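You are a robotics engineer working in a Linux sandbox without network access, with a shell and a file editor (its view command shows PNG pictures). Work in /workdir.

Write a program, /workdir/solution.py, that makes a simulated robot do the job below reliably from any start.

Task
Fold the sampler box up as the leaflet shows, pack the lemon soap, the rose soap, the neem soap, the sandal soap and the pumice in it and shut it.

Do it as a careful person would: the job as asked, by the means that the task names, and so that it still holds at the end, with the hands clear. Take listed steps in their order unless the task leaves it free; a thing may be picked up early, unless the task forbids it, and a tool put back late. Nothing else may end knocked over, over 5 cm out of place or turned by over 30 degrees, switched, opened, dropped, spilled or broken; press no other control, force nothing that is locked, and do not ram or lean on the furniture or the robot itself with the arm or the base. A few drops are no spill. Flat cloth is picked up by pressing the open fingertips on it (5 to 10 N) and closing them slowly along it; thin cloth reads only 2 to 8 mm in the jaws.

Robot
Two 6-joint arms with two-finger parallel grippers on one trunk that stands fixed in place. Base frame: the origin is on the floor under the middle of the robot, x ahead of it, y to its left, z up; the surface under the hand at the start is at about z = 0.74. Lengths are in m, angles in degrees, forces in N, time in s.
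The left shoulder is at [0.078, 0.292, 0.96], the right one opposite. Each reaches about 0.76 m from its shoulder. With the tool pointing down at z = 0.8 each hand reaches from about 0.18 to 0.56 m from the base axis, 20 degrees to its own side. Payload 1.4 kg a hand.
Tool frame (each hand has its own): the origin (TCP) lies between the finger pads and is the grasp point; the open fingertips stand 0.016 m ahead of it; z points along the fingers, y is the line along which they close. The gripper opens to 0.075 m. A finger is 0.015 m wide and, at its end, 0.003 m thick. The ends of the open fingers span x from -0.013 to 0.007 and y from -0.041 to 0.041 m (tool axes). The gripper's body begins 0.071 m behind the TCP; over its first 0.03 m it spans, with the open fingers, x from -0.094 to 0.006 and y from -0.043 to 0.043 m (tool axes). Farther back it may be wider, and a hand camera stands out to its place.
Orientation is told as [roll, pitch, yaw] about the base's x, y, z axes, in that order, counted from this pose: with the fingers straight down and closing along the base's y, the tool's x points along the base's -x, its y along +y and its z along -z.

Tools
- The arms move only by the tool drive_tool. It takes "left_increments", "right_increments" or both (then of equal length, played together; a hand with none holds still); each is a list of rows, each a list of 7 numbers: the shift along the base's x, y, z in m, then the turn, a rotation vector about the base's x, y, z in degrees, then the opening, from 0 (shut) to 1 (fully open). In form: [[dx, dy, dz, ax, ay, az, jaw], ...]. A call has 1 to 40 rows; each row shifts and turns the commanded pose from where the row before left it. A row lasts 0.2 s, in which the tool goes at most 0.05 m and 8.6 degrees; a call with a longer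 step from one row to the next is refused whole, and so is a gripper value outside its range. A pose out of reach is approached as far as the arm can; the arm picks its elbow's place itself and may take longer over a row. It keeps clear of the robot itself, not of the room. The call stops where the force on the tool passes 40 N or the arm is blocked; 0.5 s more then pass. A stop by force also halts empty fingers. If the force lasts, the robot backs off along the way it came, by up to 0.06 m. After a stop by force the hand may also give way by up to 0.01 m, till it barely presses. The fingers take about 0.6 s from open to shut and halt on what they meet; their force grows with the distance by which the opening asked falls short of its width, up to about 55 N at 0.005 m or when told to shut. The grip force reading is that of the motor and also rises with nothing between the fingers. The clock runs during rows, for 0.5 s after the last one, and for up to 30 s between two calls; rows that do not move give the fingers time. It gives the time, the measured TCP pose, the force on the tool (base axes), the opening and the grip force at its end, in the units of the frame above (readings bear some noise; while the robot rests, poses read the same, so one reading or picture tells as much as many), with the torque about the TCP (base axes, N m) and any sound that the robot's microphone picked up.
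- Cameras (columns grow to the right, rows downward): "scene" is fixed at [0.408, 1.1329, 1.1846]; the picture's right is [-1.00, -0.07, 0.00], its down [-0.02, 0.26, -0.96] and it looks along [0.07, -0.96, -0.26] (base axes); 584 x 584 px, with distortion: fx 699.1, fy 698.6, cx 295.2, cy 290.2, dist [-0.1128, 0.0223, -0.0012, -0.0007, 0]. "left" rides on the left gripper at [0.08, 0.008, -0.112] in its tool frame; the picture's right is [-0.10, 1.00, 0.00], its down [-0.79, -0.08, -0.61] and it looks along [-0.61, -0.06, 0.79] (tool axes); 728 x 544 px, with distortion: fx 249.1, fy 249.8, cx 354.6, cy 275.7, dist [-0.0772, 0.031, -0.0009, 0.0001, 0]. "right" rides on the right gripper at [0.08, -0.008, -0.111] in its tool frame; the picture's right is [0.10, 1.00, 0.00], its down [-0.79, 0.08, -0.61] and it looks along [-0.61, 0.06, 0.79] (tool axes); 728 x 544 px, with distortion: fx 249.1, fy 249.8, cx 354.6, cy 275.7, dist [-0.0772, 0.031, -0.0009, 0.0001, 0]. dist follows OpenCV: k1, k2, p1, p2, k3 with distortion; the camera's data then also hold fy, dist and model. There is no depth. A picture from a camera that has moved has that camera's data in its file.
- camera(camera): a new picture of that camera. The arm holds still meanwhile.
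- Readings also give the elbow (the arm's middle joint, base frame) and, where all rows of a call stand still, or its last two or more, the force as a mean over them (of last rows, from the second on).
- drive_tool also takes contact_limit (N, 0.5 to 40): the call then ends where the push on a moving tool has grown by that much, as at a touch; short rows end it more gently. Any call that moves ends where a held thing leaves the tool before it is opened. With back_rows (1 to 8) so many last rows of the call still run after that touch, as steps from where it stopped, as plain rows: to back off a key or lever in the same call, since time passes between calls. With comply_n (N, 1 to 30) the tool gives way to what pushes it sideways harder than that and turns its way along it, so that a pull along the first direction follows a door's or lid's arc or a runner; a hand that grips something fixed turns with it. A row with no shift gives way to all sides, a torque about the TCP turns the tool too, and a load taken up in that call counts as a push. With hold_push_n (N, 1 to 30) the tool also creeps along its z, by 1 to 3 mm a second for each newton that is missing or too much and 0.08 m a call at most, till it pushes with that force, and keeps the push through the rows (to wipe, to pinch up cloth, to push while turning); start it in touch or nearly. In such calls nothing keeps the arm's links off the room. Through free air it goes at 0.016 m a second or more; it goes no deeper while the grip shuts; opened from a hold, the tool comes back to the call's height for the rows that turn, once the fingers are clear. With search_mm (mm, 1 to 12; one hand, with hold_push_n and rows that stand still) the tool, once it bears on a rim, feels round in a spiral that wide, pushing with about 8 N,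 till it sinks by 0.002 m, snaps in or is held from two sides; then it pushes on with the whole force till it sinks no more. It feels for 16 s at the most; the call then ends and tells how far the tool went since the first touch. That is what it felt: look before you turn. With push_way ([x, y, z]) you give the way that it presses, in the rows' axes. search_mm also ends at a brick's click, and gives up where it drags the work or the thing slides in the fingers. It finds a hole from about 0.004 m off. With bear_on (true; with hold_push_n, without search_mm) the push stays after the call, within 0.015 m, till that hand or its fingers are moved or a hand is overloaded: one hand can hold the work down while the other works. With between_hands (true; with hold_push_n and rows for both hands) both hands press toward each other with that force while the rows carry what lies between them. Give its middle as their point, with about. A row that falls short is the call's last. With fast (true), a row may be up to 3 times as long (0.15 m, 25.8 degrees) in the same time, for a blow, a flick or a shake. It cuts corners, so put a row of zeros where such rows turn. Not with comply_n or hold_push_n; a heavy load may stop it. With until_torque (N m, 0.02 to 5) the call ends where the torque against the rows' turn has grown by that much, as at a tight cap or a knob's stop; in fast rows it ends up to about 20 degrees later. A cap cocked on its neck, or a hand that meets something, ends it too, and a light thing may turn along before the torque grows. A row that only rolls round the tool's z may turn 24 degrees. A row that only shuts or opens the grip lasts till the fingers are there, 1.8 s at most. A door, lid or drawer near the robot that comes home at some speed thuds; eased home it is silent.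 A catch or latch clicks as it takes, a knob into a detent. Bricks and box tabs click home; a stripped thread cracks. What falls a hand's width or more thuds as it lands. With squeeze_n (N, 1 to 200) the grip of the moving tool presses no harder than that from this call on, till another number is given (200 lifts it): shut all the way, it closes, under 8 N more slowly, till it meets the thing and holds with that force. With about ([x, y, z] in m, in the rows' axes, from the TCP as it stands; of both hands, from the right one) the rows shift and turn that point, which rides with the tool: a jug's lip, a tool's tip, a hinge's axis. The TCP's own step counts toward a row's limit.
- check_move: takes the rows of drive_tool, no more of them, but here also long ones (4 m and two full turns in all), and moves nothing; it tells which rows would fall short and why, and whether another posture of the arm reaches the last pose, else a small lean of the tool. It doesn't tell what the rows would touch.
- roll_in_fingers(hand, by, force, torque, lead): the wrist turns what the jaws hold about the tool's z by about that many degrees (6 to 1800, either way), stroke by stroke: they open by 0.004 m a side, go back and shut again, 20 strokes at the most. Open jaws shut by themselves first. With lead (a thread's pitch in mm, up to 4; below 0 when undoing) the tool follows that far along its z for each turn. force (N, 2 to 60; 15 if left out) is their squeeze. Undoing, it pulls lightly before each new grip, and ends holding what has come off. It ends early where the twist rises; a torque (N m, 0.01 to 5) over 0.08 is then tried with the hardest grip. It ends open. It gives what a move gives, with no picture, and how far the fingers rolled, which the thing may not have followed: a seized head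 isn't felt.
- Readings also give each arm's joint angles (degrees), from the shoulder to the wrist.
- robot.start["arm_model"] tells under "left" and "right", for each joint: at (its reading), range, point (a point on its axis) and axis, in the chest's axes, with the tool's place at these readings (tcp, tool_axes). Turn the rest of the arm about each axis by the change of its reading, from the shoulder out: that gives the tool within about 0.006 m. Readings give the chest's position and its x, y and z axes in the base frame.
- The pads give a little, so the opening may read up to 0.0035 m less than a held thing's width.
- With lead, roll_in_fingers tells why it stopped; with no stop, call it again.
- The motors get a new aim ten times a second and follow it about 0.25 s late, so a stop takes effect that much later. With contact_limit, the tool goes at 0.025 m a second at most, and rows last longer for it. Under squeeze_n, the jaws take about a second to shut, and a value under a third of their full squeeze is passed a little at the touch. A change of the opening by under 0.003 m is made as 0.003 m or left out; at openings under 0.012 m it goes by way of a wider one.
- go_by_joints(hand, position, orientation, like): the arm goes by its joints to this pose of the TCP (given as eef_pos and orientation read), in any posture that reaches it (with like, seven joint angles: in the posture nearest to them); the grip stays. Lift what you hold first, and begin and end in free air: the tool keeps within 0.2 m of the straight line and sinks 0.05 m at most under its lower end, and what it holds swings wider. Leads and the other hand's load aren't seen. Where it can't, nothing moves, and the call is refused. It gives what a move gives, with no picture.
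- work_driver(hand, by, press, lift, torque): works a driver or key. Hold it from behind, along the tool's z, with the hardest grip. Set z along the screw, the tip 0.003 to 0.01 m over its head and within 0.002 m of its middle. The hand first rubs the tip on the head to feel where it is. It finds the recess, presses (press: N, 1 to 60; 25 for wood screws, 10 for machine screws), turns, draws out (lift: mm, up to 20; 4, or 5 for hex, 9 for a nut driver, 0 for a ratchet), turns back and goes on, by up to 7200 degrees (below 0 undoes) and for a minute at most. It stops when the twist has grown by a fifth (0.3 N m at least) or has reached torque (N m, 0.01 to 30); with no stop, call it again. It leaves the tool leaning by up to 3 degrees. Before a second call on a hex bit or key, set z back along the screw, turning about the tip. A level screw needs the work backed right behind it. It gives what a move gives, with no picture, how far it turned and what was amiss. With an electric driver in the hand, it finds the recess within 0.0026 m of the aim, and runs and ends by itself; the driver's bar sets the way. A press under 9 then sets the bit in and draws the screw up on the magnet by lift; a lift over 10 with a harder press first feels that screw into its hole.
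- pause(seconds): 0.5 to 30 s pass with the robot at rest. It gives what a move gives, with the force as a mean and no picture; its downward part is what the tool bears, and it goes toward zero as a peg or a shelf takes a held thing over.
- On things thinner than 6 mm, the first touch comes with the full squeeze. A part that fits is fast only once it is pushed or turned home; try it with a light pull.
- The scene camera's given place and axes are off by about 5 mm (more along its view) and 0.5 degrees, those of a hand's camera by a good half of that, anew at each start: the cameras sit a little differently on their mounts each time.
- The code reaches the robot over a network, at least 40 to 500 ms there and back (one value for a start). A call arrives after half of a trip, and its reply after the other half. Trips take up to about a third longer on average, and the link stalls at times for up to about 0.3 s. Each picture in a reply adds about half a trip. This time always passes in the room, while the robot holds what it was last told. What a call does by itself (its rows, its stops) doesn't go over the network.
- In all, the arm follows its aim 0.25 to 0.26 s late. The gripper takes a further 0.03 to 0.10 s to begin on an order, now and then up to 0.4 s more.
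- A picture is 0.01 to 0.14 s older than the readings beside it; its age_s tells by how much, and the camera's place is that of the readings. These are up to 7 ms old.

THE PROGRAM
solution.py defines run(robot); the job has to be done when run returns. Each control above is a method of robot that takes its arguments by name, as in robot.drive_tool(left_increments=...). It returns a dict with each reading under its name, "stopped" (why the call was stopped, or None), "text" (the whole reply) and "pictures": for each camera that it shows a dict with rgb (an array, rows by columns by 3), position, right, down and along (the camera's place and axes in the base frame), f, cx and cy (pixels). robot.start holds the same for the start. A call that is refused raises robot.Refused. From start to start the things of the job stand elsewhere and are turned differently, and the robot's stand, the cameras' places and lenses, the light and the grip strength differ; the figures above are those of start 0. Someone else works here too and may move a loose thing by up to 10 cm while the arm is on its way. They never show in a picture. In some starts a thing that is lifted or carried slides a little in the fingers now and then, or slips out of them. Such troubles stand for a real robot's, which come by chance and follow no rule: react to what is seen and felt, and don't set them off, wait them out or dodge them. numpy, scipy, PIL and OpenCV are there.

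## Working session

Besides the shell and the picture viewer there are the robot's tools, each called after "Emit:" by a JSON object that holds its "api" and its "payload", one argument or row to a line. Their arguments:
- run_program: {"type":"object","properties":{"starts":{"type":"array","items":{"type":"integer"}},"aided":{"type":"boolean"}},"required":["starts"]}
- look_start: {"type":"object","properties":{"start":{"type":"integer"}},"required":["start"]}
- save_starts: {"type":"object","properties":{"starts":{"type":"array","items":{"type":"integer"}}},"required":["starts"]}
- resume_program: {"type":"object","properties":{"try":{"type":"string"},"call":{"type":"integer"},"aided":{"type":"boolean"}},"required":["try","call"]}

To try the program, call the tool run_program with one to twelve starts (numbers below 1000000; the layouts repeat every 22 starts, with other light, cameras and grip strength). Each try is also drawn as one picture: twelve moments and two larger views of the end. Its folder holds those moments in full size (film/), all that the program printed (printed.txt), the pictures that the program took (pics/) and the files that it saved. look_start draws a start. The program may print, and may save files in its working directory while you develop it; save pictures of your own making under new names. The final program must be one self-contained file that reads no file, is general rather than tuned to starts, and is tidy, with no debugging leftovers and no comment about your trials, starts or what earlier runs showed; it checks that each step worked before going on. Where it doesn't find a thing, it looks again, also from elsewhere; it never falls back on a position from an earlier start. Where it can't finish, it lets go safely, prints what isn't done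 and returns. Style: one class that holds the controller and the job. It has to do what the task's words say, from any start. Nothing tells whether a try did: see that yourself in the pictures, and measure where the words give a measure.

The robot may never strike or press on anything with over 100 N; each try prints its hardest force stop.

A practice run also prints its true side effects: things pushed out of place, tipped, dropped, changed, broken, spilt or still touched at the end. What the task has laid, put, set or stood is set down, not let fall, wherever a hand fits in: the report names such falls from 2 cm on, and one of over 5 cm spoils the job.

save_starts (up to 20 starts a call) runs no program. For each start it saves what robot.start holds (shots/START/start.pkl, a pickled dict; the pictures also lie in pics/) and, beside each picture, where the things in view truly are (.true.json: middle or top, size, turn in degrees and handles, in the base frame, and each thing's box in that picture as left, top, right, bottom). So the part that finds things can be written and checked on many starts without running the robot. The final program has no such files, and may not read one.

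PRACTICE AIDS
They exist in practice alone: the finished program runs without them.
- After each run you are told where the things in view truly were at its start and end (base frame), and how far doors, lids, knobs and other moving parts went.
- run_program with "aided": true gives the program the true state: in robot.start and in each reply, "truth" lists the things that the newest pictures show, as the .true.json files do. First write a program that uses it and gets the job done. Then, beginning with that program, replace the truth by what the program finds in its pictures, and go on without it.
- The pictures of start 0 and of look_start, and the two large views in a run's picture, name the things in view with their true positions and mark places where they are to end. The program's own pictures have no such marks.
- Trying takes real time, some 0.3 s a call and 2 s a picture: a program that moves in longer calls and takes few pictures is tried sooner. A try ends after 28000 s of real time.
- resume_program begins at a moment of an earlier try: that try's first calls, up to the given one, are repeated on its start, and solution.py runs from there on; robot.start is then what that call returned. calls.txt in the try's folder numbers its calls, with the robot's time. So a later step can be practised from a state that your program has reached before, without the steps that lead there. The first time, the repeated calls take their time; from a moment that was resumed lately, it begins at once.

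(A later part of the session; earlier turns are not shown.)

```bash
cd /workdir; cat dev/lid.py; cat dev/e33.py; cat dev/e32.py; cat dev/e16.py dev/e18.py dev/e19.py dev/e22.py
```

```text
def lidT(b, l, t=0):
    c0 = np.array([-66, 0, 1.5]); T = Ry(-t)
    return c0 + T @ (np.array([64.5 + 49.2 * cs(b)[0], 0, 1.5 + 49.2 * cs(b)[1]]) - c0), T @ Ry(-b - l)
def lidW(s, F, w=0, out=0, **k): return wingW(s, F, 0, w, out - 32, s0=52, al=55, **k)
def wingW(s, F, g=0, w=0, out=0, f=(0, 0, 0), al=50, s0=62, lam=0, sh=0):
    o, L = F; T = Rx(s * g)
    return (o + L @ (np.array([s0, s * 77, -sh]) + T @ [0, s * (12 + out), 0]), L @ T @ Ry(90 - lam) @ side_ori(s, al), w / 75, TIPC, list(f))
def flapW(s, F, g=0, w=0, out=0, al=38, v=38):
    o, L = F; T = Ry(-g); R = Ry(90) @ side_ori(s, al)
    return (o + L @ (np.array([119.2, 0, 0]) + T @ ([12, s * v, 0] - out * R[:, 2])), L @ T @ R, w / 75, TIPC)
class Lid(Ops):
    def seenlid(self):
        self.cam('scene'); t = self.truth['lid']; o, c, a = (np.array(t[k], float) for k in ('pivot', 'centre', 'axis')); x = (c - o) / np.linalg.norm(c - o); y = -a - (-a @ x) * x; y /= np.linalg.norm(y)
        F = self.Rb.T @ (o - self.pb) * 1000, self.Rb.T @ np.c_[x, y, np.cross(x, y)]
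        print('   lid', 'lid' in self.seen, np.round(F[0]), 'abs %.0f' % np.degrees(np.arctan2(F[1][2, 0], F[1][0, 0])), 'yaw %.1f' % np.degrees(np.arctan2(-F[1][0, 1], F[1][1, 1])), self.angles()); return F
    def up(self, s, x0=0.36, tr=45):
        h, g = NAME[s], NAME[-s]; self.pinch(-s, u=-5, r=20, pitch=13, a=90); G = self.G; d = np.array([(x0 - self.pb[0]) * 1000, 0, 0])
        self.mv({g: [G(d=d)]}, step=0.012); self.mv({g: [G(-a, -66, (0, 0, -1), d=d) for a in np.linspace(0, tr, 5)[1:]]})
        self.pb = self.pb + self.Rb @ d / 1000; F = lidT(0, 0, tr)
        a, b = lidW(s, F, w=60, out=85, lam=20, sh=10), lidW(s, F, w=60, lam=20, sh=10)
        self.home(h, a[0] + [0, 0, 20], a[1], a[2]); self.mv({h: [a, b]})
        self.mv({h: [lidW(s, lidT(10, 0, tr), w=25, lam=10), lidW(s, lidT(20, 0, tr))]}, squeeze_n=200)
        self.mv({h: [lidW(s, lidT(b, 0, tr)) for b in (30, 40, 48)]}, step=0.012)
        p, R = self.pose(g); self.drive({g: [(p, R, 0.4), (p, R, 0.4), (p - 0.05 * R[:, 2], R, 0.4)]}, quiet=True, squeeze_n=200)
        self.home(g, [-20, -s * 200, 150], side_ori(-s, 45, -10), 0.6)
        self.mv({h: [lidW(s, lidT(48 + 42 * t, 0, tr * (1 - t))) for t in np.linspace(0, 1, 6)[1:]]})
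        self.mv({h: [lidW(s, lidT(90, l)) for l in (10, 20, 32)]}); self.pause(3)
        self.mv({h: [lidW(s, lidT(b, l)) for b, l in ((80, 32), (62, 28))]}, step=0.015); F = self.seenlid()
        a = wingW(-s, F, w=45, out=60); self.home(g, a[0], a[1], a[2]); self.mv({g: [wingW(-s, F, w=45)]}); self.mv({g: [wingW(-s, F)]})
    def wings(self, s, F, top=105, keep=False):
        h = NAME[s]
        self.mv({h: [wingW(s, F, g) for g in np.linspace(0, top, 9)[1:]]}); self.pause(3)
        self.mv({h: [wingW(s, F, 85), wingW(s, F, 62)]}, turn=4)
    def wingoff(self, s, F):
        self.mv({NAME[s]: [wingW(s, F, 62, 30), wingW(s, F, 62, 30), wingW(s, F, 62, 30, 45), wingW(s, F, 30, 30, 70)]})
    def flap(self, s, F, top=106):
        h, g = NAME[s], NAME[-s]; a = flapW(s, F, 0, 40, 65); self.home(h, a[0], a[1], a[2]); self.mv({h: [flapW(s, F, 0, 40)]}); self.mv({h: [flapW(s, F)]}, False)
        ts = np.linspace(0, 1, 9)[1:]; Ft = lambda t: lidT(52 - 14 * t, 38 - 14 * t)
        self.mv({h: [flapW(s, Ft(t), top * t) for t in ts], g: [wingW(-s, Ft(t), 62) for t in ts]}); self.pause(3); F = Ft(1)
        self.mv({h: [flapW(s, F, 85), flapW(s, F, 64)]}, turn=4); self.mv({h: [flapW(s, F, 64, 30), flapW(s, F, 64, 30), flapW(s, F, 64, 30, 55), flapW(s, F, 30, 30, 70)]})
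        self.wingoff(-s, F)
    def grasp(self, h, xy, yaw, p, z=0.751):
        R = Rz(yaw) @ Ry(-p) @ R0; return np.array([xy[0], xy[1], z]) - R @ [-0.004, 0, 0.009], R
    def wgo(self, h, P, R, w, joint=False, **k):
        a = self.C[h].read(P, R)
        if joint:
            qa, qb = ik(h, *self.cmd[h])[0], ik(h, *a)[0]; n = int(max(1, np.abs(qb - qa).max() / 7))
            return self.drive({h: [(*fk(h, qa + (qb - qa) * (i + 1) / n), w / 75) for i in range(n)]}, quiet=True, step=0.045, turn=8.4)
        return self.drive({h: [(*a, w / 75)]}, quiet=True, **k)
    def pack(self, name, h, k, p, slot):
        self.cam('scene') if name not in self.truth else None
        t = self.truth[name]; W = 52 if k else 34; up = np.array([0, 0, 0.1])
        P, R = max((self.grasp(h, t['centre'], t['yaw'] + 90 * k + a, p) for a in (0, 180)), key=lambda g: ik(h, *self.C[h].read(*g))[1])
        self.wgo(h, P + up, R, W + 18, True); self.wgo(h, P + up * 0.15, R, W + 18); self.wgo(h, P, R, W + 18, step=0.008); self.wgo(h, P, R, 0, squeeze_n=15); w = self.r[h + '_gripper_width']
        self.wgo(h, P + up, R, 0); self.wgo(h, np.array([min(P[0], self.pb[0] + 0.02), P[1] + 0.04 * SG[h] * (P[0] > self.pb[0] + 0.05), P[2] + 0.1]), R, 0) if P[0] > self.pb[0] + 0.05 else None; self.frame(); c = self.pb + self.Rb @ [slot[0] / 1000, slot[1] / 1000, 0]
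        P, R = self.grasp(h, c, np.degrees(np.arctan2(self.Rb[1, 0], self.Rb[0, 0])), p, 0.7545)
        self.wgo(h, P + up * 0.8, R, 0, True); self.wgo(h, P + up * 0.1, R, 0, step=0.02); self.wgo(h, P, R, 0, step=0.005); self.wgo(h, P, R, W + 4); self.wgo(h, P + up, R, W + 4, step=0.02)
        t = self.truth[name]; print(f'#{self.n}', name, w, np.round(self.Rb.T @ (np.array(t['centre']) - self.pb) * 1000), t['yaw'], self.angles())
    def tuck_wings(self, b0, l0, tilt=58):
        off = np.array([-0.008, 0, 0.016]); self.frame()
        def W(s, b, l, g, f=0, gap=0, fn=0, pitch=0, d=22, s0=78):
            o, L = lidT(b, l); T = L @ Rx(s * g); nn = T @ [0, 0, 1]
            return (o + L @ [s0, s * 77, 0] + T @ [0, s * d, -1.5 - gap], side_ori(s, tilt, pitch), 0, off, list(f * np.array([0, -s, 0]) + fn * L[:, 2]))
        both = lambda *a, **k: {NAME[s]: [W(s, *a, **k)] for s in (1, -1)}
        for s in (1, -1): a = W(s, b0, l0, 58, pitch=-5); self.home(NAME[s], a[0] + [0, s * 40, 10], a[1], 0)
        self.mv(both(b0, l0, 58, gap=6, pitch=-5)); self.mv(both(b0 + 3, l0 + 3, 75, 1.5, pitch=-5), step=0.005); self.mv(both(b0 + 8, l0 + 6, 98, 3.5, pitch=-8), step=0.005)
        for b, l, fn, pitch in ((58, 42, 0.3, -12), (74, 45, 0.6, -18), (83, 52, 0.9, -22), (88, 62, 1.2, -25)): self.mv(both(b, l, 98, 3.5, fn=fn, pitch=pitch), step=0.008)
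        self.cam('scene'); self.mv(both(88, 62, 90, gap=3, pitch=-25), step=0.004); self.mv(both(88, 62, 90, gap=45, pitch=-25)); self.pause(2); self.seenlid()
    def tuck_flap(self, s):
        h, g = NAME[s], NAME[-s]; self.frame(); b, l0 = self.ang('back wall'), self.ang('lid'); off = np.array([0.004, 0, 0.016]); u = 66 + 49 * cs(b)[0] * 0.7
        S = lambda u, z, f=0: ([u, 0, z], R0, 0.9, off, [-f, 0, 0])
        self.home(g, [u + 25, -s * 100, 130], R0, 0.9); self.mv({g: [S(u + 14, 110), S(u + 14, 32), S(u + 1, 32)]})
        def F(l, gam, f=0, r=27, gap=0, ft=0):
            o, L = lidT(b, l); T = L @ Ry(-gam); nn = T[:, 2]
            return (o + L @ [119.2, s * 15, 0] + T @ [r, 0, -4 - gap], side_ori(s, 45, -12), 0, TIP0, list(f * nn + ft * T[:, 0]))
        a = F(l0, 58, gap=14); self.home(h, a[0] + [0, s * 60, 30], a[1], 0); self.mv({h: [a]}); self.cam(g)
        for l, gam, f, ft in ((l0, 68, 1, 0), (l0 + 1, 82, 2.2, 0), (max(l0 + 2, 62), 100, 3.8, 0), (70, 102, 4, 1.2), (76, 100, 4, 1.5)):
            self.mv({h: [F(l, gam, f, ft=ft)], g: [S(u, 32, f)]}, step=0.004)
        self.cam('scene'); self.mv({h: [F(76, 100, gap=12)], g: [S(u, 32)]}, step=0.004); a = F(76, 100, gap=12); self.mv({h: [(a[0] + [0, s * 130, 40],) + a[1:]]})
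        self.mv({g: [S(u + 12, 32), S(u + 12, 100), S(-30, 100)]}); self.cam('scene'); P = lambda z, f=0: ([-35, 0, z], R0, 0.9, TIP0, [0, 0, -f])
        self.mv({g: [P(82), P(60, 4), P(53, 10)]}, step=0.005); print(self.sounds()); self.mv({g: [P(56), P(120)]}, step=0.01); self.pause(5); self.terse = 0; self.seenlid()

    def press(self, s, F, ws=(17,), al=60, s0=66, r=29):
        h = NAME[s]; o, L = F; R = Ry(90) @ side_ori(s, al)
        def W(v, n, w, f=(0, 0)): return (o + L @ [s0, s * v, n], L @ R, w / 75, np.array([-0.008, np.sign(R[2, 1]) * w / 2000, 0.016]), list(L @ [0, s * f[0], f[1]]))
        def A(g, w, f=2.3, dn=0, dv=0):
            c, n = cs(g); return W(77 + r * c + 1.5 * n - dv, r * n - 1.5 * c + dn, w, (-f * n, f * c))
        self.mv({h: [W(125, 23, 52), W(101, 23, 52)]}, False)
        for i, w in enumerate(ws):
            self.mv({h: [A(60, 52, 0.5, 1), A(66, 52, 1.2, 5, 2), A(78, 52, 1.8, 5, 4), A(90, 50, 2.2, 1, 6)]}, step=0.005)
            self.mv({h: [A(105, 42, 2.3, 0, 6), A(120, 32, 2.3, 0, 5), A(135, 25, 1.5, 0, 3), W(77 + r * cs(152)[0] - 2, w - 1.5, w)]}, step=0.004); self.pause(6); print('   w', self.r[h + '_gripper_width'])
            self.mv({h: [A(135, 25, 1, 0, 2), A(120, 32, 1, 0, 2)]}, step=0.003); self.mv({h: [A(105, 40, 0.5, 0, 1), A(90, 46, 0), A(75, 52, 0), W(100, 27, 52)]}, step=0.002)
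    def towing(self, s, F):
        self.mv({NAME[s]: [lidW(s, F, 20), lidW(s, F, 20), wingW(s, F, 0, 20)]}, False); self.mv({NAME[s]: [wingW(s, F)]})
    def unfork(self, s, F, al=60, s0=64):
        o, L = F; self.mv({NAME[s]: [(o + L @ [s0, s * 140, 0], L @ Ry(90) @ side_ori(s, al), 55 / 75, TIPC)]})
    def flapgrip(self, s, F):
        h = NAME[s]; a = flapW(s, F, 0, 40, 65); self.home(h, a[0], a[1], a[2]); self.mv({h: [flapW(s, F, 0, 40)]}, False); self.mv({h: [flapW(s, F)]})
    def flapturn(self, s, b0=62, l0=28, top=104):
        h, g = NAME[s], NAME[-s]; ts = np.linspace(0, 1, 9)[1:]; Ft = lambda t: lidT(b0 + (38 - b0) * t, l0 + (22 - l0) * t); R = Ry(90) @ side_ori(-s, 60)
        def S(t, f=1.2): o, L = Ft(t); return (o + L @ [25, -s * 55, -1.5], L @ R, 55 / 75, np.array([-0.005, -np.sign(R[2, 1]) * 55 / 2000, 0.016]), list(f * L[:, 2]))
        o, L = Ft(0); self.mv({g: [(o + L @ [40, -s * 110, -8],) + S(0, 0)[1:], (o + L @ [25, -s * 55, -8],) + S(0, 0)[1:]]})
        self.mv({h: [flapW(s, Ft(t), top * t) for t in ts], g: [S(t) for t in ts]}); self.pause(3); F = Ft(1)
        self.mv({h: [flapW(s, F, 85), flapW(s, F, 64)], g: [S(1, 0)]}, turn=4); self.mv({h: [flapW(s, F, 64, 30), flapW(s, F, 64, 30), flapW(s, F, 64, 30, 55), flapW(s, F, 30, 30, 70)]})
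        o, L = F; self.mv({g: [(o + L @ [25, -s * 55, -8],) + S(1, 0)[1:], (o + L @ [55, -s * 130, -8],) + S(1, 0)[1:]]})
    def close(self, s):
        h, g = NAME[s], NAME[-s]; self.frame(); b0, l0, g0 = self.ang('back wall'), self.ang('lid'), self.ang('lid flap')
        def F(b, l, gam, f=0, pitch=0, r=26, gap=0, tilt=35):
            o, L = lidT(b, l); T = L @ Ry(-gam); nn = T[:, 2]; R = side_ori(s, tilt, pitch); P = np.vstack([finger_pts(1, 0), finger_pts(-1, 0)]); P = P[P[:, 2] > -1] @ R.T
            return (o + L @ [119.2, 0, 0] + T @ [r, 0, -1.5 - gap - (P @ nn).max()], R, 0, TIP0, list(f * nn))
        a = F(b0, l0, g0, gap=10, pitch=-10); self.home(h, a[0] + [0, s * 110, 20], a[1], 0); self.mv({h: [a]})
        for k in ((55, 32, g0 + 3, 0.5, -10), (72, 40, g0 + 8, 0.9, -10), (78, 55, g0 + 12, 1.1, -10)): self.mv({h: [F(*k)]}, step=0.008)
        S = lambda u, z=38, f=0: ([u, 0, z], side_ori(-s, 30, 3), 0, TIP0, [-f, 0, 0]); self.frame()
        self.home(g, [100, -s * 130, 90], S(0)[1], 0); self.mv({g: [S(95, 70), S(84)]}, False); self.cam('scene')
        for k, u, f in (((86, 58, 74, 1.3, -12), 73, 0.8), ((88, 61, 88, 2.4, -15), 71, 2), ((89, 64, 102, 3.4, -15), 70.5, 3.2), ((89, 71, 103, 3.4, -18), 70.5, 3.2), ((89, 77, 101, 3.2, -20), 70.5, 3)):
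            self.mv({h: [F(*k)], g: [S(u, f=f)]}, step=0.004)
        self.cam('scene'); P = lambda u, z, f=0: ([u, 0, z], side_ori(s, 30, -10), 0, TIP0, [0, 0, -f])
        self.mv({h: [F(89, 77, 101, 0, -20, gap=10)], g: [S(70.5, f=1)]}, step=0.004); self.mv({h: [P(-70, 100), P(-38, 100)]}); self.mv({h: [P(-38, 80), P(-42, 56, 3), P(-42, 54, 8)]}, step=0.005); print(self.sounds())
        self.mv({h: [P(-42, 58), P(-42, 110)], g: [S(76), S(90)]}, step=0.01); self.mv({h: [([-42, s * 200, 130], P(0, 0)[1], 0, TIP0)], g: [([90, -s * 200, 130], S(0)[1], 0, TIP0)]}); self.pause(5); self.terse = 0; self.seenlid()
def run(robot):
    D = Lid(robot, (35, 107)); D.terse = 1; D.lax = 1; D.letgo(1); D.park(1); D.up(1)
    F = lidT(62, 28); D.wings(-1, F); D.wingoff(-1, F); D.press(-1, F); D.unfork(-1, F); D.flapgrip(-1, F)
    D.towing(1, F); D.wings(1, F); D.wingoff(1, F); D.press(1, F); D.unfork(1, F); D.flapturn(-1); D.seenlid()
    if min(D.truth.get(n + ' lid wing', {'now': 90})['now'] for n in HANDS) < 84 and D.r['clock'] > 300: return
    D.home('right', [-40, -230, 150], R0, 0.7); D.home('left', [-40, 230, 150], R0, 0.7)
    D.pack('lemon soap', 'left', 0, 18, (25, 0)); D.pack('pumice', 'left', 0, 25, (25, 42)); D.home('left', [-40, 230, 150], R0, 0.7)
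    D.pack('sandal soap', 'right', 0, 25, (25, -42)); D.pack('rose soap', 'right', 1, 10, (-27, -31)); D.home('right', [-40, -230, 150], R0, 0.7)
    D.wgo('left', np.array([0.52, 0.22, 0.88]), Ry(-20) @ R0, 70, True)
    D.pack('neem soap', 'left', 1, 24, (-27, 31)); D.cam('left'); D.home('left', [-40, 230, 150], R0, 0.7); D.seenlid()
    D.close(1)
def run(robot):
    D = Lid(robot, (35, 107)); D.terse = 1; D.lax = 1; D.letgo(1); D.park(1); D.up(1)
    F = lidT(52, 38); D.wings(-1, F); D.wings(1, F); D.wingoff(-1, F); D.flap(-1, F); D.seenlid()
    D.home('right', [-40, -230, 150], R0, 0.7); D.home('left', [-40, 230, 150], R0, 0.7)
    D.pack('lemon soap', 'left', 0, 18, (25, 0)); D.pack('pumice', 'left', 0, 20, (25, 42)); D.home('left', [-40, 230, 150], R0, 0.7)
    D.pack('sandal soap', 'right', 0, 20, (25, -42)); D.pack('rose soap', 'right', 1, 10, (-27, -31)); D.home('right', [-40, -230, 150], R0, 0.7)
    D.pack('neem soap', 'left', 1, 24, (-27, 31)); D.cam('left'); D.home('left', [-40, 230, 150], R0, 0.7); D.seenlid()
    D.tuck_wings(D.ang('back wall'), D.ang('lid')); D.tuck_flap(1)
def run(robot):
    D = Ops(robot); D.park(-1); D.hold(1, 0, 25); D.wall(-1); D.unhold(1); D.park(1); D.park(-1); D.hold(-1, 0, -25); D.wall(1); D.unhold(-1); D.park(1)
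    D.hold(-1, 0, -45); D.ear(1, -1); D.ear(1, 1); D.park(1); D.unhold(-1); D.park(-1); D.hold(1, 0, 45); D.ear(-1, -1); D.ear(-1, 1); D.park(-1); D.unhold(1); D.cam('scene')
    D.pinch(1, u=-10, pitch=10); G = D.G
    D.mv({'left': [G(d=(50, 0, 1))]}, step=0.01)
    D.mv({'left': [G(-a, -64.5, (0, 0, -6), d=(50, 0, 0)) for a in range(5, 61, 5)]}, step=0.008)
    D.pause(5)
    D.mv({'left': [G(-a, -64.5, (0, 0, -3), d=(50, 0, 0)) for a in range(55, -1, -5)] + [G(f=(0, 0, -15), d=(50, 0, 0))]}, step=0.008)
    D.front(-1, D.ang('front wall'))
def run(robot):
    D = Ops(robot, (30, 46)); off = np.array([0.004, 0, 0.016]); D.H = lambda: ([0, -45, 2], side_ori(-1), 0, off, None)
    D.ear(1, 1); D.park(1); D.unhold(-1); D.park(-1); D.hold(1, 0, 45); D.ear(-1, -1); D.ear(-1, 1); D.park(-1); D.unhold(1); D.cam('scene')
    D.pinch(1, u=5, pitch=5, a=90); G = D.G
    D.mv({'left': [G(d=(55, 0, 1))]}, step=0.01)
    D.mv({'left': [G(-a, -64.5, (0, 0, -6), d=(55 + a * 0.6, 0, 0)) for a in range(5, 56, 5)]}, step=0.008)
    D.pause(5)
    D.mv({'left': [G(-a, -64.5, (0, 0, -3), d=(55 + a * 0.6, 0, 0)) for a in range(50, -1, -5)] + [G(f=(0, 0, -15), d=(55, 0, 0))]}, step=0.008)
    if D.truth['sampler box']['tilt'] < 5: D.front(-1, D.ang('front wall'))
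def run(robot):
    D = Ops(robot, (31, 97)); h = 'right'; s = -1; v = 42; off = np.array([0.003, 0, 0.016]); R = side_ori(s, 23)
    def say(): print('    w', D.r[h + '_gripper_width'], 'grip', D.r[h + '_grip_force'], [l for l in D.r['text'].split('\n') if 'sound' in l or 'click' in l or 'hear' in l])
    D.mv({h: [([-54, s * v, 20], R, 0.42, off), ([-54, s * v, 11], R, 0.42, off)]}, step=0.004); say()
    for f in (15, 30, 200):
        D.mv({h: [([-58, s * v, 11], R, 0, off)]}, squeeze_n=f); say()
    D.pause(1); say()
    D.mv({h: [([-61.2, s * v, 11], R, 0.4, off), ([-61.2, s * v, 90], R, 0.4, off)]}); say(); D.cam(h)
def run(robot):
    D = Ops(robot, (32, 101)); h = 'right'; s = -1; v = 42; off = np.array([0.003, 0, 0.016]); R = side_ori(s, 23)
    def say(): print('    w', D.r[h + '_gripper_width'], 'grip', D.r[h + '_grip_force'], D.sounds(), [D.truth[k]['now'] for k in ('front wall', 'wall top', 'inner wall')])
    W = lambda z, f=0, j=0: ([-60, s * v, z], R, j, off, [0, 0, -f])
    D.mv({h: [W(10, 15)]}, step=0.002); say()
    D.mv({h: [W(10, 15)]}, squeeze_n=20); say()
    D.mv({h: [W(9, 15)]}, squeeze_n=12); say()
    D.mv({h: [W(8, 12)]}, squeeze_n=8); say()
    D.mv({h: [W(7, 8)]}, squeeze_n=5); say()
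    D.mv({h: [W(7, 0, 0.4), W(90, 0, 0.4)]}); say()
    D.letgo(1); D.park(1)
    D.home(h, [-20, -40, 45], ori(0, 0, 0) @ Rz(0), 1) if 0 else None
    D.home('right', [-30, -30, 75], side_ori(s, 10, 15), 1); D.cam(h)
```

```bash
cd /workdir; cat dev/flat.py dev/tips.py dev/cal.py dev/geo.py dev/plan.py dev/dry.py dev/sheet.py dev/env.py
```

```text
from scipy.optimize import least_squares
# half outline (mm), front to back, v>0
HALF = np.array([[-166,0],[-166,28],[-169,29],[-169,62],[-166,63],[-166,76.5],[-120.2,79.3],[-113.6,79.3],[-113.6,83],[-62,83],[-62,85.5],[-119.5,85.5],[-119.5,119],[-100,129],[-61,129],[-61,130.5],[61,130.5],[61,128],[97.5,128],[117,118],[117,85.5],[62,85.5],[62,82],[114,82],[114,77],[119,77],[122,87],[129,96],[139,104],[151,111],[164,117.3],[210,117.3],[225,77],[232.9,77],[232.9,71.5],[273,60],[273,0]],float)
def outline(H): return np.vstack([H[1:-1], (H[1:-1]*[1,-1])[::-1]])/1000
def chroma(rgb):
    f=cv2.GaussianBlur(rgb.astype(np.float32),(0,0),0.6)
    return (f[...,0]-f[...,2])/(f.sum(2)+30), f.mean(2)
def campose(pic,x):
    q=dict(pic); R=Rot.from_rotvec(x[3:]).as_matrix()
    for k in ('right','down','along'): q[k]=R@np.array(pic[k])
    q['position']=np.array(pic['position'])+x[:3]; return q
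def samples(H,step=0.003):
    O=outline(H); out=[]
    for i in range(len(O)):
        a,b=O[i],O[(i+1)%len(O)]; L=np.linalg.norm(b-a)
        if L<0.008: continue
        t=(b-a)/L; n=np.array([-t[1],t[0]])
        for s in np.linspace(0.002,L-0.002,max(2,int(L/step))):
            p=a+t*s
            if 0.080<abs(p[1])<0.0865 and abs(p[0])<0.1165 and abs(t[0])>0.9: continue
            out.append([*p,*t,*n,i])
    return np.array(out)
def measure(pic,C,I,S,Rb,pb,rng):
    P=np.c_[S[:,:2],np.zeros(len(S))]@Rb.T+pb; T=np.c_[S[:,2:4],np.zeros(len(S))]@Rb.T; N=np.c_[S[:,4:6],np.zeros(len(S))]@Rb.T
    face=((pic['position']-P)*N).sum(1)>0
    P[:,2]=np.where(face,0.740,0.743)
    d=P-pic['position']; ok=(d@pic['along'])/np.linalg.norm(d,axis=1)>0.45
    uv=proj(pic,P); t=proj(pic,P+T*1e-4)-uv; t/=np.linalg.norm(t,axis=1)[:,None]; n=np.c_[-t[:,1],t[:,0]]
    n*=np.sign(((proj(pic,P+N*1e-4)-uv)*n).sum(1))[:,None]
    s=np.arange(-rng-3,rng+3.01,0.5); X=(uv[:,None]+s[None,:,None]*n[:,None]).astype(np.float32)
    c=cv2.remap(C,X[...,0],X[...,1],cv2.INTER_LINEAR,borderValue=np.nan); i=cv2.remap(I,X[...,0],X[...,1],cv2.INTER_LINEAR,borderValue=np.nan)
    g=c[:,:-4]-c[:,4:]; g=np.nan_to_num(g); g[:,:4]=0; g[:,-4:]=0; k=g.argmax(1); r=np.arange(len(S))
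    w=np.clip(g-0.5*g.max(1)[:,None],0,None)*(abs(np.arange(g.shape[1])[None]-k[:,None])<=4); off=(w*s[2:-2]).sum(1)/(w.sum(1)+1e-9)
    ok&=(g[r,k]>0.04)&(i[r,np.clip(k+8,0,len(s)-1)]>60)&np.isfinite(c).all(1)
    return P[ok],n[ok],(uv+off[:,None]*n)[ok],ok,face
def fitcam(pic,rgb,H,Rb,pb,x=None):
    C,I=chroma(rgb); S=samples(H); x=np.zeros(6) if x is None else x
    for rng in (30,20,12,7,4,3):
        P,n,m,ok,face=measure(campose(pic,x),C,I,S,Rb,pb,rng)
        f=lambda x: np.r_[((proj(campose(pic,x),P)-m)*n).sum(1),x[:3]/0.02,x[3:]/0.1]
        res=least_squares(f,x,loss='cauchy',f_scale=max(0.5,rng/8),x_scale=[1e-3]*3+[5e-3]*3); x=res.x
    return x,res.fun[:-6],S[ok],face[ok],P,n,m
def find_tips(pic, rgb, p, R, w):
    """pixel places of the two near fingertip corners"""
    g = cv2.GaussianBlur(rgb.astype(np.float32).mean(2), (0, 0), 0.5); out = []
    for s in (1, -1):
        c = proj(pic, p + R @ [0.004, s * (w / 2 + 0.001), 0.016])[0]; x0, y0 = int(c[0]) - 22, int(c[1]) - 20
        sub = cv2.resize(g[y0:y0 + 50, x0:x0 + 44], None, fx=4, fy=4, interpolation=cv2.INTER_CUBIC)
        lo = np.percentile(sub[-30:], 10); hi = np.median(sub[:30])
        m = (sub < lo + 0.5 * (min(hi, np.percentile(sub[:120], 40)) - lo)).astype(np.uint8)
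        n, lab = cv2.connectedComponents(m); k = np.bincount(lab[-1][m[-1] > 0], minlength=1).argmax()
        ys, xs = np.nonzero(lab == k); top = ys.min()
        if k == 0 or top < 8 or hi - lo < 30 or np.ptp(xs[ys < top + 12]) > 34: return None
        out.append([x0 + (xs[ys < top + 8].mean() + 0.5) / 4 - 0.5, y0 + (top + 0.0) / 4 - 0.5])
    return np.array(out)
def tip_place(pic, uv, R, w):
    d = pixray(pic, uv); t = np.linalg.lstsq(np.c_[d[0], -d[1]], R[:, 1] * (w + 0.0035), rcond=None)[0]
    return np.array(pic['position']) + (d[0] * t[0] + d[1] * t[1]) / 2
def cal_basis(h, q):
    p, R, (sh, el, wr, w5), (R1, R2, R3, R4, R5) = fk(h, q, True); b = np.array([0.06, 0.3 * SG[h], 0.92]); I = np.eye(3)
    tw = lambda a, o: np.r_[np.cross(a, p - o) * 17.453, a]; lin = lambda a: np.r_[a, 0, 0, 0]
    J = [tw(a, o) for a, o in zip([I[2], R1[:, 1], R1[:, 1], R1[:, 1], R4[:, 0], R[:, 2]], [b, sh, el, wr, w5, w5])]
    return np.array([j * s for j, s in zip(J, [1.5, 1.5, 1.5, 4, 4, 4])] + [lin(a) * 8 for a in I] + [lin(a) * 1 for a in R.T] + [tw(a, p) * 0.4 for a in R.T] + [tw(a, b) * 0.7 for a in I[:2]]).T
class Cal:
    S = np.diag([2, 2, 1.5, 0.25, 0.25, 0.25]) ** 2
    def __init__(self, h): self.h = h; self.Q = []; self.Y = []; self.mount = np.zeros(3)
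    def add(self, read, pic, x):
        h = self.h; p, R = np.array(read[h + '_eef_pos']), rpy2R(read[h + '_orientation'])
        dR = Rot.from_rotvec(x[3:]).as_matrix(); pt = pic['position'] + x[:3] + dR @ (p + R @ self.mount - pic['position'])
        self.Q.append(ik(h, p, R)[0]); self.Y.append(np.r_[(pt - p) * 1000, np.degrees(x[3:])])
    def solve(self):
        Q = np.array(self.Q); self.A = np.vstack([cal_basis(self.h, q) for q in Q])
        K = self.A @ self.A.T + np.kron(np.exp(-0.5 * ((Q[:, None] - Q[None]) ** 2).sum(2) / 25 ** 2), self.S) + np.diag(np.tile([0.8, 0.8, 0.6, 0.2, 0.2, 0.15], len(Q)) ** 2)
        self.al = np.linalg.solve(K, np.ravel(self.Y)); self.th = self.A.T @ self.al
    def err(self, p, R):
        q = ik(self.h, p, R)[0]
        return cal_basis(self.h, q) @ self.th + self.S @ (np.exp(-0.5 * ((np.array(self.Q) - q) ** 2).sum(1) / 25 ** 2) @ self.al.reshape(-1, 6))
    def true(self, p, R):
        e = self.err(p, R); return p + e[:3] / 1000, Rot.from_rotvec(e[3:], degrees=True).as_matrix() @ R
    def read(self, pt, Rt):
        p, R = pt, Rt
        for _ in range(3):
            e = self.err(p, R); p, R = pt - e[:3] / 1000, Rot.from_rotvec(-e[3:], degrees=True).as_matrix() @ Rt
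        return p, R
def load_cal(d):
    C = {h: Cal(h) for h in HANDS}; M = pickle.load(open(d + '/M.pkl', 'rb'))
    for h in HANDS:
        T = []
        for l, x, *_ in M:
            if l['cam'] != h: continue
            im = cv2.imread(f"{d}/c{l['n']:03d}_{h}.jpg"); p, R = np.array(l['read'][h + '_eef_pos']), rpy2R(l['read'][h + '_orientation']); w = l['read'][h + '_gripper_width']
            uv = find_tips(l['pic'], im, p, R, w)
            if uv is not None: T.append(R.T @ (tip_place(l['pic'], uv, R, w) - p))
        C[h].mount = np.median(T, 0) - [0.0056, 0, 0.0155]
        for l, x, *_ in M:
            if l['cam'] == h: C[h].add(l['read'], l['pic'], x)
        C[h].solve()
    return C
TIPC = np.array([-0.002, 0, 0.016])
def ori(yaw=0, tilt=0, toward=0):
    """fingers down, turned by yaw; then the body leans by tilt toward the heading 'toward'"""
    return Rz(toward) @ Ry(tilt) @ Rz(-toward) @ Rz(yaw) @ R0
class Exp(Dev):
    def __init__(self, robot, resume=None, cal='/workdir/runs/008_start20'):
        super().__init__(robot); import sys; sys.stdout = open('log.txt', 'w', buffering=1)
        f = cal + '/cal.pkl'
        if not os.path.exists(f): pickle.dump({h: c.__dict__ for h, c in load_cal(cal).items()}, open(f, 'wb'))
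        self.C = {h: Cal(h) for h in HANDS}
        for h, d in pickle.load(open(f, 'rb')).items(): self.C[h].__dict__ = d
        self.states = {}
        if resume:
            import glob
            st = pickle.load(open(glob.glob(f'/workdir/runs/{resume[0]:03d}_*')[0] + '/states.pkl', 'rb')); self.n = resume[1]
            self.states = {k: v for k, v in st.items() if k <= self.n}
            self.cmd, self.jaw, self.truth, self.r = pickle.loads(st[self.n])
        self.frame()
    def save(self):
        self.states[self.n] = pickle.dumps((self.cmd, self.jaw, self.truth, {k: v for k, v in self.r.items() if k != 'pictures'})); pickle.dump(self.states, open('states.pkl', 'wb'))
    def drive(self, *a, **k):
        r = super().drive(*a, **k); self.save(); return r
    def cam(self, *a, **k):
        r = super().cam(*a, **k); self.save(); return r
    def pause(self, t):
        self.r = self.robot.pause(seconds=t); self.n += 1; self.note(self.r); self.save(); print(f'#{self.n} pause {t}', self.angles())
    def frame(self):
        b = self.truth['sampler box']; self.pb = np.array(b['centre'][:2] + [0.74]); self.Rb = Rz(b['yaw'] + 90)
    def wp(self, h, tip, R, jaw=None, off=TIPC, f=None):
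        """tip (mm, box frame, z from the table)"""
        Rw = self.Rb @ R; p, Rr = self.C[h].read(self.pb + self.Rb @ np.array(tip) / 1000 - Rw @ off, Rw)
        q, m = ik(h, p, Rr)
        if f is not None and m > -10:
            p, Rr = fk(h, q + np.degrees(jac(h, q, off)[:3].T @ (self.Rb @ np.array(f, float)) / KQ)); m = ik(h, p, Rr)[1]
        if m < 2: print('   REACH', h, tip, np.round(ik(h, p, Rr)[0]))
        return p, Rr, jaw
    def tip(self, h, off=TIPC):
        p, R = self.C[h].true(*self.pose(h)); return np.round(self.Rb.T @ (p + R @ off - self.pb) * 1000, 1)
    def mv(self, paths, say=True, **k):
        r = self.drive({h: [self.wp(h, *w) for w in ws] for h, ws in paths.items()}, quiet=True, **k)
        if "out of reach" in r["text"] and not getattr(self, "lax", 0): print(self.n, r["text"][r["text"].index("out of reach") - 12:][:200], self.angles()); raise StopIteration
        extra = [l for l in r['text'].split('\n') if not l.startswith(('left_', 'right_', 'chest', 'clock', 'left joints', 'right joints', 'truth', 'stop'))]
        if say or r['stopped']: print(f'#{self.n}', *[f"{h[0]} {','.join('%.0f' % a for a in ws[-1][0])} at {','.join('%.1f' % a for a in self.tip(h, *ws[-1][3:4]))} F{','.join('%.0f' % a for a in self.Rb.T @ r[h + '_wrist_force'])}" for h, ws in paths.items()], (r['stopped'] or '')[:70], ' | '.join(extra)[:200], self.angles())
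        return r
    def home(self, h, tip, R, jaw=None):
        b = self.wp(h, tip, R); qa, qb = ik(h, *self.cmd[h])[0], ik(h, *b[:2])[0]; n = int(max(1, np.abs(qb - qa).max() / 7))
        self.drive({h: [(*fk(h, qa + (qb - qa) * (i + 1) / n), jaw) for i in range(n)]}, quiet=True, step=0.045, turn=8.4)
def ring(c, a, r, lo, hi, n=10):
    a = np.array(a, float); u = np.cross(a, [0.3, 0.5, 0.81]); u /= np.linalg.norm(u); v = np.cross(a, u); t = np.arange(n) * 2 * np.pi / n
    return np.vstack([np.array(c) + a * s + r * (np.cos(t)[:, None] * u + np.sin(t)[:, None] * v) for s in (lo, hi)])
def cuboid(x, y, z): return np.array([[a, b, c] for a in x for b in y for c in z], float)
FINGER = [(16, -8, 4, 2.5), (-8, -28, 5, 6.5), (-28, -46, 6, 15), (-40, -58, 6, 20), (-56, -94, 6, 24)]
def gripper_parts(w):
    P = {}
    for s in (1, -1):
        for i in range(4): P[f'finger{s}_{i}'] = np.array([[x, s * (w / 2 + y), z] for z, a, b, t in FINGER[i:i + 2] for x in (a, b) for y in (0, t)], float)
        P[f'base{s}'] = cuboid((-94, 6), (s * w / 2, s * (w / 2 + 24)), (-56, -72))
    P['body'] = cuboid((-96, 8), (-43, 43), (-62, -92)); P['motor'] = ring((-44, 0, 0), (0, 0, 1), 30, -92, -195)
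    P['boom'] = np.vstack([cuboid((-15,), (-10, 10), (-112, -124)), cuboid((75,), (-10, 10), (-112, -124))]); P['cam'] = cuboid((72, 102), (-18, 18), (-103, -133))
    return P
def arm_parts(h, p, R, w):
    q = ik(h, p, R)[0]; _, _, (sh, el, wr, w5), (R1, R2, R3, R4, R5) = fk(h, q, True)
    P = {k: p + v @ R.T / 1000 for k, v in gripper_parts(w).items()}
    P['j5'] = w5 + ring((0, 0, 0), (1, 0, 0), 31, -100, 30) @ R4.T / 1000
    P['link4'] = wr + cuboid((-35, 35), (-35, 35), (-30, 60)) @ R4.T / 1000
    P['fore'] = el + cuboid((-88, -32), (-30, 30), (30, 245)) @ R3.T / 1000
    return P
def draw_parts(im, pic, P, col=(0, 255, 255), k=1):
    for v in P.values():
        if ((v - pic['position']) @ pic['along']).min() < 0.01: continue
        cv2.polylines(im, [(cv2.convexHull((proj(pic, v) * k).astype(np.float32)) * 16).astype(np.int32)], True, col, 1, cv2.LINE_AA, 4)
def gap(A, B):
    from scipy.optimize import nnls
    c = A.mean(0); M = np.zeros((5, len(A) + len(B))); M[:3] = np.c_[(A - c).T, -(B - c).T]; M[3, :len(A)] = 100; M[4, len(A):] = 100
    x, _ = nnls(M, np.array([0, 0, 0, 100, 100.]), maxiter=2000); return np.linalg.norm(M[:3] @ x)
def gaps(P, Q, lim=0.03):
    out = []
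    for a, A in P.items():
        for b, B in Q.items():
            if (A.min(0) - B.max(0)).max() > lim or (B.min(0) - A.max(0)).max() > lim: continue
            g = gap(A, B)
            if g < lim: out.append((round(g * 1000, 1), a, b))
    return sorted(out, key=lambda o: o[0])
exec(open('/workdir/dev/env.py').read()); exec(open('/workdir/dev/ops.py').read())
BEAM = {'beam': cuboid((-0.2, 0.155), (-0.5, 0.5), (0.772, 0.853))}
def world(box, tip, R, off=TIPC):
    Rb = Rz(box[2]); Rw = Rb @ R; return np.array([box[0], box[1], 0.74]) + Rb @ np.array(tip) / 1000 - Rw @ off, Rw
def check(box, L=None, Rr=None):
    out = []; P = {}
    for h, w in (('left', L), ('right', Rr)):
        if w is None: continue
        p, R = world(box, w[0], w[1], *w[3:4]); q, m = ik(h, p, R); P[h] = arm_parts(h, p, R, (w[2] or 0) * 75); g = gaps(P[h], BEAM, 0.06)
        out.append(f"{h[0]} m{m:.0f} beam{g[0][0] if g else 60:.0f} low{min(v[:, 2].min() for k, v in P[h].items() if 'finger' not in k) * 1000 - 740:.0f}")
    if len(P) == 2: g = gaps(P['left'], P['right'], 0.08); out.append(f'gap {g[0][0]:.0f} {g[0][1]}/{g[0][2]}' if g else 'gap 80')
    return ' '.join(out)
exec(open('/workdir/dev/box.py').read())
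def touch(box, h, w, ang, lim=12, skip=()):
    p, R = world(box, w[0], w[1], *w[3:4]); P = arm_parts(h, p, R, (w[2] or 0) * 75)
    B = {k: np.array([box[0], box[1], 0.74]) + v @ Rz(box[2]).T / 1000 for k, v in box_parts(ang).items()}
    return [(float(g), a, b) for g, a, b in gaps(P, B, lim / 1000) if not a.endswith(tuple(skip) or ('#',))]
"""dry run of solution.py from a stored state: perfect arms, frozen truth"""
import sys, os, glob, pickle, runpy, numpy as np
from scipy.spatial.transform import Rotation as Rot
os.makedirs('/tmp/dry', exist_ok=True); os.chdir('/tmp/dry'); M = runpy.run_path('/workdir/solution.py')
st = pickle.loads(pickle.load(open(glob.glob(f'/workdir/runs/{int(sys.argv[1]):03d}_*')[0] + '/states.pkl', 'rb'))[int(sys.argv[2])])
class Fake:
    def __init__(s):
        s.start = dict(st[3]); s.start['text'] = ''; s.start['stopped'] = None; s.P = {h: list(v) for h, v in st[0].items()}
    def out(s):
        r = dict(s.start)
        for h, (p, R) in s.P.items(): r[h + '_eef_pos'] = p; r[h + '_orientation'] = M['R2rpy'](R)
        return r
    def drive_tool(s, **k):
        for h in s.P:
            for row in k.get(h + '_increments', []): s.P[h] = [s.P[h][0] + row[:3], Rot.from_rotvec(row[3:6], degrees=True).as_matrix() @ s.P[h][1]]
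        P = {h: M['arm_parts'](h, *s.P[h], 10) for h in s.P}; B = {'beam': M['cuboid']((-0.2, 0.155), (-0.5, 0.5), (0.772, 0.853))}
        for g in (M['gaps'](P['left'], P['right'], 0.012), M['gaps'](P['left'], B, 0.012), M['gaps'](P['right'], B, 0.012)):
            if g: print("REACH gap", g[0], {h: np.round(s.P[h][0], 3) for h in s.P})
        return s.out()
    def pause(s, seconds): return s.out()
    def camera(s, camera): return {'pictures': {camera: {'rgb': np.zeros((8, 8, 3), np.uint8)}}}
def _sl(self):
    self.pb[0] = 0.36; self.truth['sampler box']['centre'][0] = 0.36; k = getattr(self, 'k', 0); self.k = k + 1
    self.truth['back wall'] = {'now': 36}; self.truth['lid'] = {'now': 24}; self.truth['lid flap'] = {'now': 58}; return M['lidT'](48, 48)
M['Lid'].seenlid = _sl
o = sys.stdout; M['run'](Fake()); sys.stdout.flush(); sys.stdout = o
print(''.join(l for l in open('log.txt') if 'REACH' in l) or 'reach ok')
import sys,glob,cv2,numpy as np
import os
if os.path.exists("/workdir/v/a.png"): os.remove("/workdir/v/a.png")
d=sorted(glob.glob('/workdir/runs/*'))[-1] if sys.argv[1]=='last' else glob.glob(f'/workdir/runs/{sys.argv[1]}_*')[0]
fs=sorted(glob.glob(d+'/c*.jpg'))
if len(sys.argv)>2: fs=[f for f in fs if int(f.split('/c')[-1][:3]) in map(int,sys.argv[2:])]
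ims=[]
for f in fs:
    im=cv2.imread(f)
    if 'scene' in f: im=im[110:546]
    else: im=cv2.rotate(im,cv2.ROTATE_180)
    im=cv2.resize(im,(400,300),interpolation=cv2.INTER_AREA); cv2.putText(im,f.split('/')[-1][1:-4],(4,16),0,0.55,(0,255,255),1); ims.append(im)
c=3 if len(ims)>4 else 2
while len(ims)%c: ims.append(ims[0]*0)
cv2.imwrite('/workdir/v/a.png',np.vstack([np.hstack(ims[i:i+c]) for i in range(0,len(ims),c)]))
import sys, glob
for f in ('base','kin','flat','tips','cal','geo'): exec(open(f'/workdir/dev/{f}.py').read())
def rundir(n): return sorted(glob.glob('/workdir/runs/*'))[-1] if n == 'last' else glob.glob(f'/workdir/runs/{int(n):03d}_*')[0]
def cal20():
    C = {h: Cal(h) for h in HANDS}
    for h, d in pickle.load(open('/workdir/runs/008_start20/cal.pkl', 'rb')).items(): C[h].__dict__ = d
    return C
```

View /workdir/start0/pics/000_scene.png

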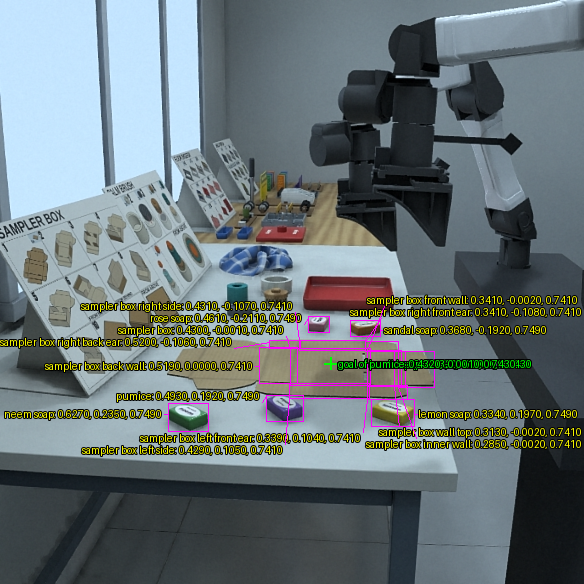

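```bash
cd /workdir; cat runs/062_*/log.txt | cut -c1-170 | tail -50; tail -3 runs/062_*/calls.txt | cut -c1-200; sed -n '107p' runs/035_*/calls.txt | cut -c1-200; tail -2 runs/061_*/calls.txt | cut -c1-200
```

```text
#112 r -5,-82,22 at -6.1,-79.8,22.1 F-0,0,1   B[404, -82, 742] -91 t0 BW=2
#113 r -50,-82,22 at -50.2,-81.0,21.4 F3,0,4   B[360, -84, 742] -91 t0 
#114 r -82,-82,59 at -83.8,-81.2,56.7 F2,1,-1   B[335, -83, 786] -90 t44 BW=-1
#116 l 105,57,158 at 105.6,56.9,159.6 F-3,2,0   B[336, -83, 786] -90 t44 BW=-1
#117 l 69,57,185 at 73.0,56.9,183.1 F3,1,1   B[337, -82, 786] -90 t44 L=9 LF=1
#118 l 21,57,195 at 23.8,56.8,194.9 F4,-1,1   B[335, -82, 786] -90 t44 L=12 LF=1
#121 l 64,57,103 at 63.4,57.0,103.3 F-1,1,2   B[344, -84, 742] -90 t0 BW=76 L=13 LF=1
#122 l 37,57,95 at 35.9,55.2,94.9 F-1,0,2   B[344, -84, 742] -91 t1 BW=72 L=49 LF=1
#123 pause 3 B[344, -84, 742] -91 t1 BW=72 L=49 LF=1
#124 l 88,57,97 at 86.4,57.5,97.4 F-2,0,1   B[351, -84, 742] -91 t1 BW=54 L=36 LF=1
   lid True [84.  1. 43.] abs 90 yaw 0.4 B[351, -84, 742] -91 t1 BW=54 L=36 LF=1
#127 r 85,-88,105 at 83.5,-87.5,103.3 F3,-1,-0   B[351, -84, 742] -91 t1 BW=54 L=36 LF=1
#128 r 85,-88,105 at 83.7,-87.4,103.7 F1,-0,0   B[350, -83, 742] -91 t1 BW=54 L=36 LF=1 RLW=-1
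#129 r 76,-74,107 at 74.5,-74.4,105.2 F-1,-2,0   B[350, -84, 743] -91 t1 BW=53 L=35 LF=1 RLW=104
#130 pause 3 B[350, -84, 743] -91 t1 BW=53 L=35 LF=1 RLW=104
#131 r 77,-83,107 at 75.0,-82.8,105.3 F-2,0,0   B[350, -84, 743] -91 t1 BW=53 L=36 LF=1 RLW=61
#132 r 47,-148,107 at 46.8,-148.8,106.3 F-2,1,0   B[350, -84, 743] -91 t1 BW=53 L=36 LF=1 RLW=58
#134 r 58,-72,111 at 56.4,-72.1,109.3 F-0,-3,-0   B[350, -80, 742] -91 t0 BW=54 L=36 LF=1 RLW=94
#135 r 72,-49,111 at 73.4,-57.9,105.2 F0,-2,1 stopped in row 7 (right hand): the held thing left the tool; the comma  B[350, -77, 743] -90 t1 BW=49 L=41 LF=1 RLW=130
#136 pause 6 B[350, -77, 743] -90 t1 BW=49 L=41 LF=1 RLW=130
   w 0.0169
#137 r 62,-62,111 at 61.1,-61.6,108.9 F0,-1,0   B[351, -77, 742] -90 t1 BW=50 L=40 LF=1 RLW=110
#138 r 61,-100,111 at 61.3,-99.1,111.9 F-1,1,0   B[350, -77, 742] -90 t1 BW=50 L=40 LF=1 RLW=76
#139 r 88,-140,109 at 87.9,-138.7,110.6 F-1,1,1   B[350, -77, 742] -90 t1 BW=50 L=40 LF=1 RLW=76
#142 r 88,-38,176 at 88.5,-37.9,176.0 F1,0,2   B[350, -78, 742] -90 t1 BW=50 L=39 LF=1 RLW=76
#144 l 88,89,107 at 87.1,93.5,103.3 F1,-1,-0   B[349, -78, 742] -90 t1 BW=50 L=39 LF=1 RLW=76
#145 l 76,74,107 at 74.0,79.9,104.5 F-0,2,1   B[348, -79, 742] -90 t0 BW=50 LLW=103 L=39 LF=2 RLW=76
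#146 pause 3 B[348, -79, 742] -90 t0 BW=50 LLW=103 L=38 LF=2 RLW=76
#147 l 77,83,107 at 78.2,88.0,104.2 F2,-1,0   B[348, -79, 742] -90 t0 BW=50 LLW=62 L=39 LF=1 RLW=76
#148 l 47,148,107 at 47.4,151.9,106.7 F-2,0,-1   B[348, -79, 742] -90 t0 BW=50 LLW=58 L=39 LF=2 RLW=76
#150 l 58,72,111 at 58.8,78.2,109.4 F-1,3,0   B[340, -83, 742] -91 t0 BW=49 LLW=91 L=36 LF=5 RLW=76
#151 l 72,49,111 at 71.4,63.0,102.7 F-2,6,0   B[339, -91, 743] -91 t1 BW=42 LLW=118 L=43 LF=5 RLW=76
#152 pause 6 B[339, -91, 743] -91 t1 BW=42 LLW=118 L=43 LF=5 RLW=76
   w 0.0172
#153 l 62,62,111 at 61.8,67.8,107.8 F-1,1,0   B[339, -90, 743] -91 t1 BW=43 LLW=103 L=42 LF=5 RLW=76
#154 l 61,100,111 at 62.1,103.5,109.2 F1,0,-0   B[339, -84, 742] -91 t0 BW=48 LLW=69 L=37 LF=5 RLW=76
#155 l 88,140,109 at 89.8,144.7,106.5 F-0,0,-2   B[339, -83, 742] -91 t0 BW=48 LLW=69 L=37 LF=5 RLW=76
#156 l 96,55,70 at 95.8,60.5,69.5 F0,0,1   B[339, -83, 742] -91 t0 BW=48 LLW=69 L=37 LF=5 RLW=76
#157 r 151,-38,138 at 148.9,-36.8,134.9 F-2,-1,2 l 117,55,53 at 119.7,59.0,52.5 F1,1,0   B[356, -81, 742] -89 t0 BW=33 LLW=69 L=25 LF=104 RLW=76
#158 pause 3 B[356, -81, 741] -89 t0 BW=33 LLW=69 L=25 LF=104 RLW=76
#159 r 156,-38,145 at 157.4,-37.3,144.7 F-1,0,-1 l 117,55,53 at 119.6,59.3,51.3 F-0,-1,-0   B[356, -80, 742] -90 t0 BW=35 LLW=69 L=23 LF=66 RLW=76
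   REACH right [162.8701 -81.0963 202.1815] [  7.  50.  41.  86.  53. -82.]
#160 r 163,-81,202 at 162.3,-82.1,205.3 F1,0,1   B[356, -81, 741] -90 t0 BW=35 LLW=69 L=23 LF=59 RLW=76
#161 l 138,130,75 at 137.9,134.2,75.7 F-2,-0,1   B[356, -81, 741] -90 t0 BW=35 LLW=69 L=23 LF=59 RLW=76
   lid True [101.   6.  29.] abs 58 yaw 1.4 B[356, -81, 741] -90 t0 BW=35 LLW=69 L=23 LF=59 RLW=76
160 392.9 s drive_tool
161 394.2 s drive_tool
162 394.3 s camera
107 261.6 s drive_tool
241 535.2 s pause
242 535.3 s camera
```

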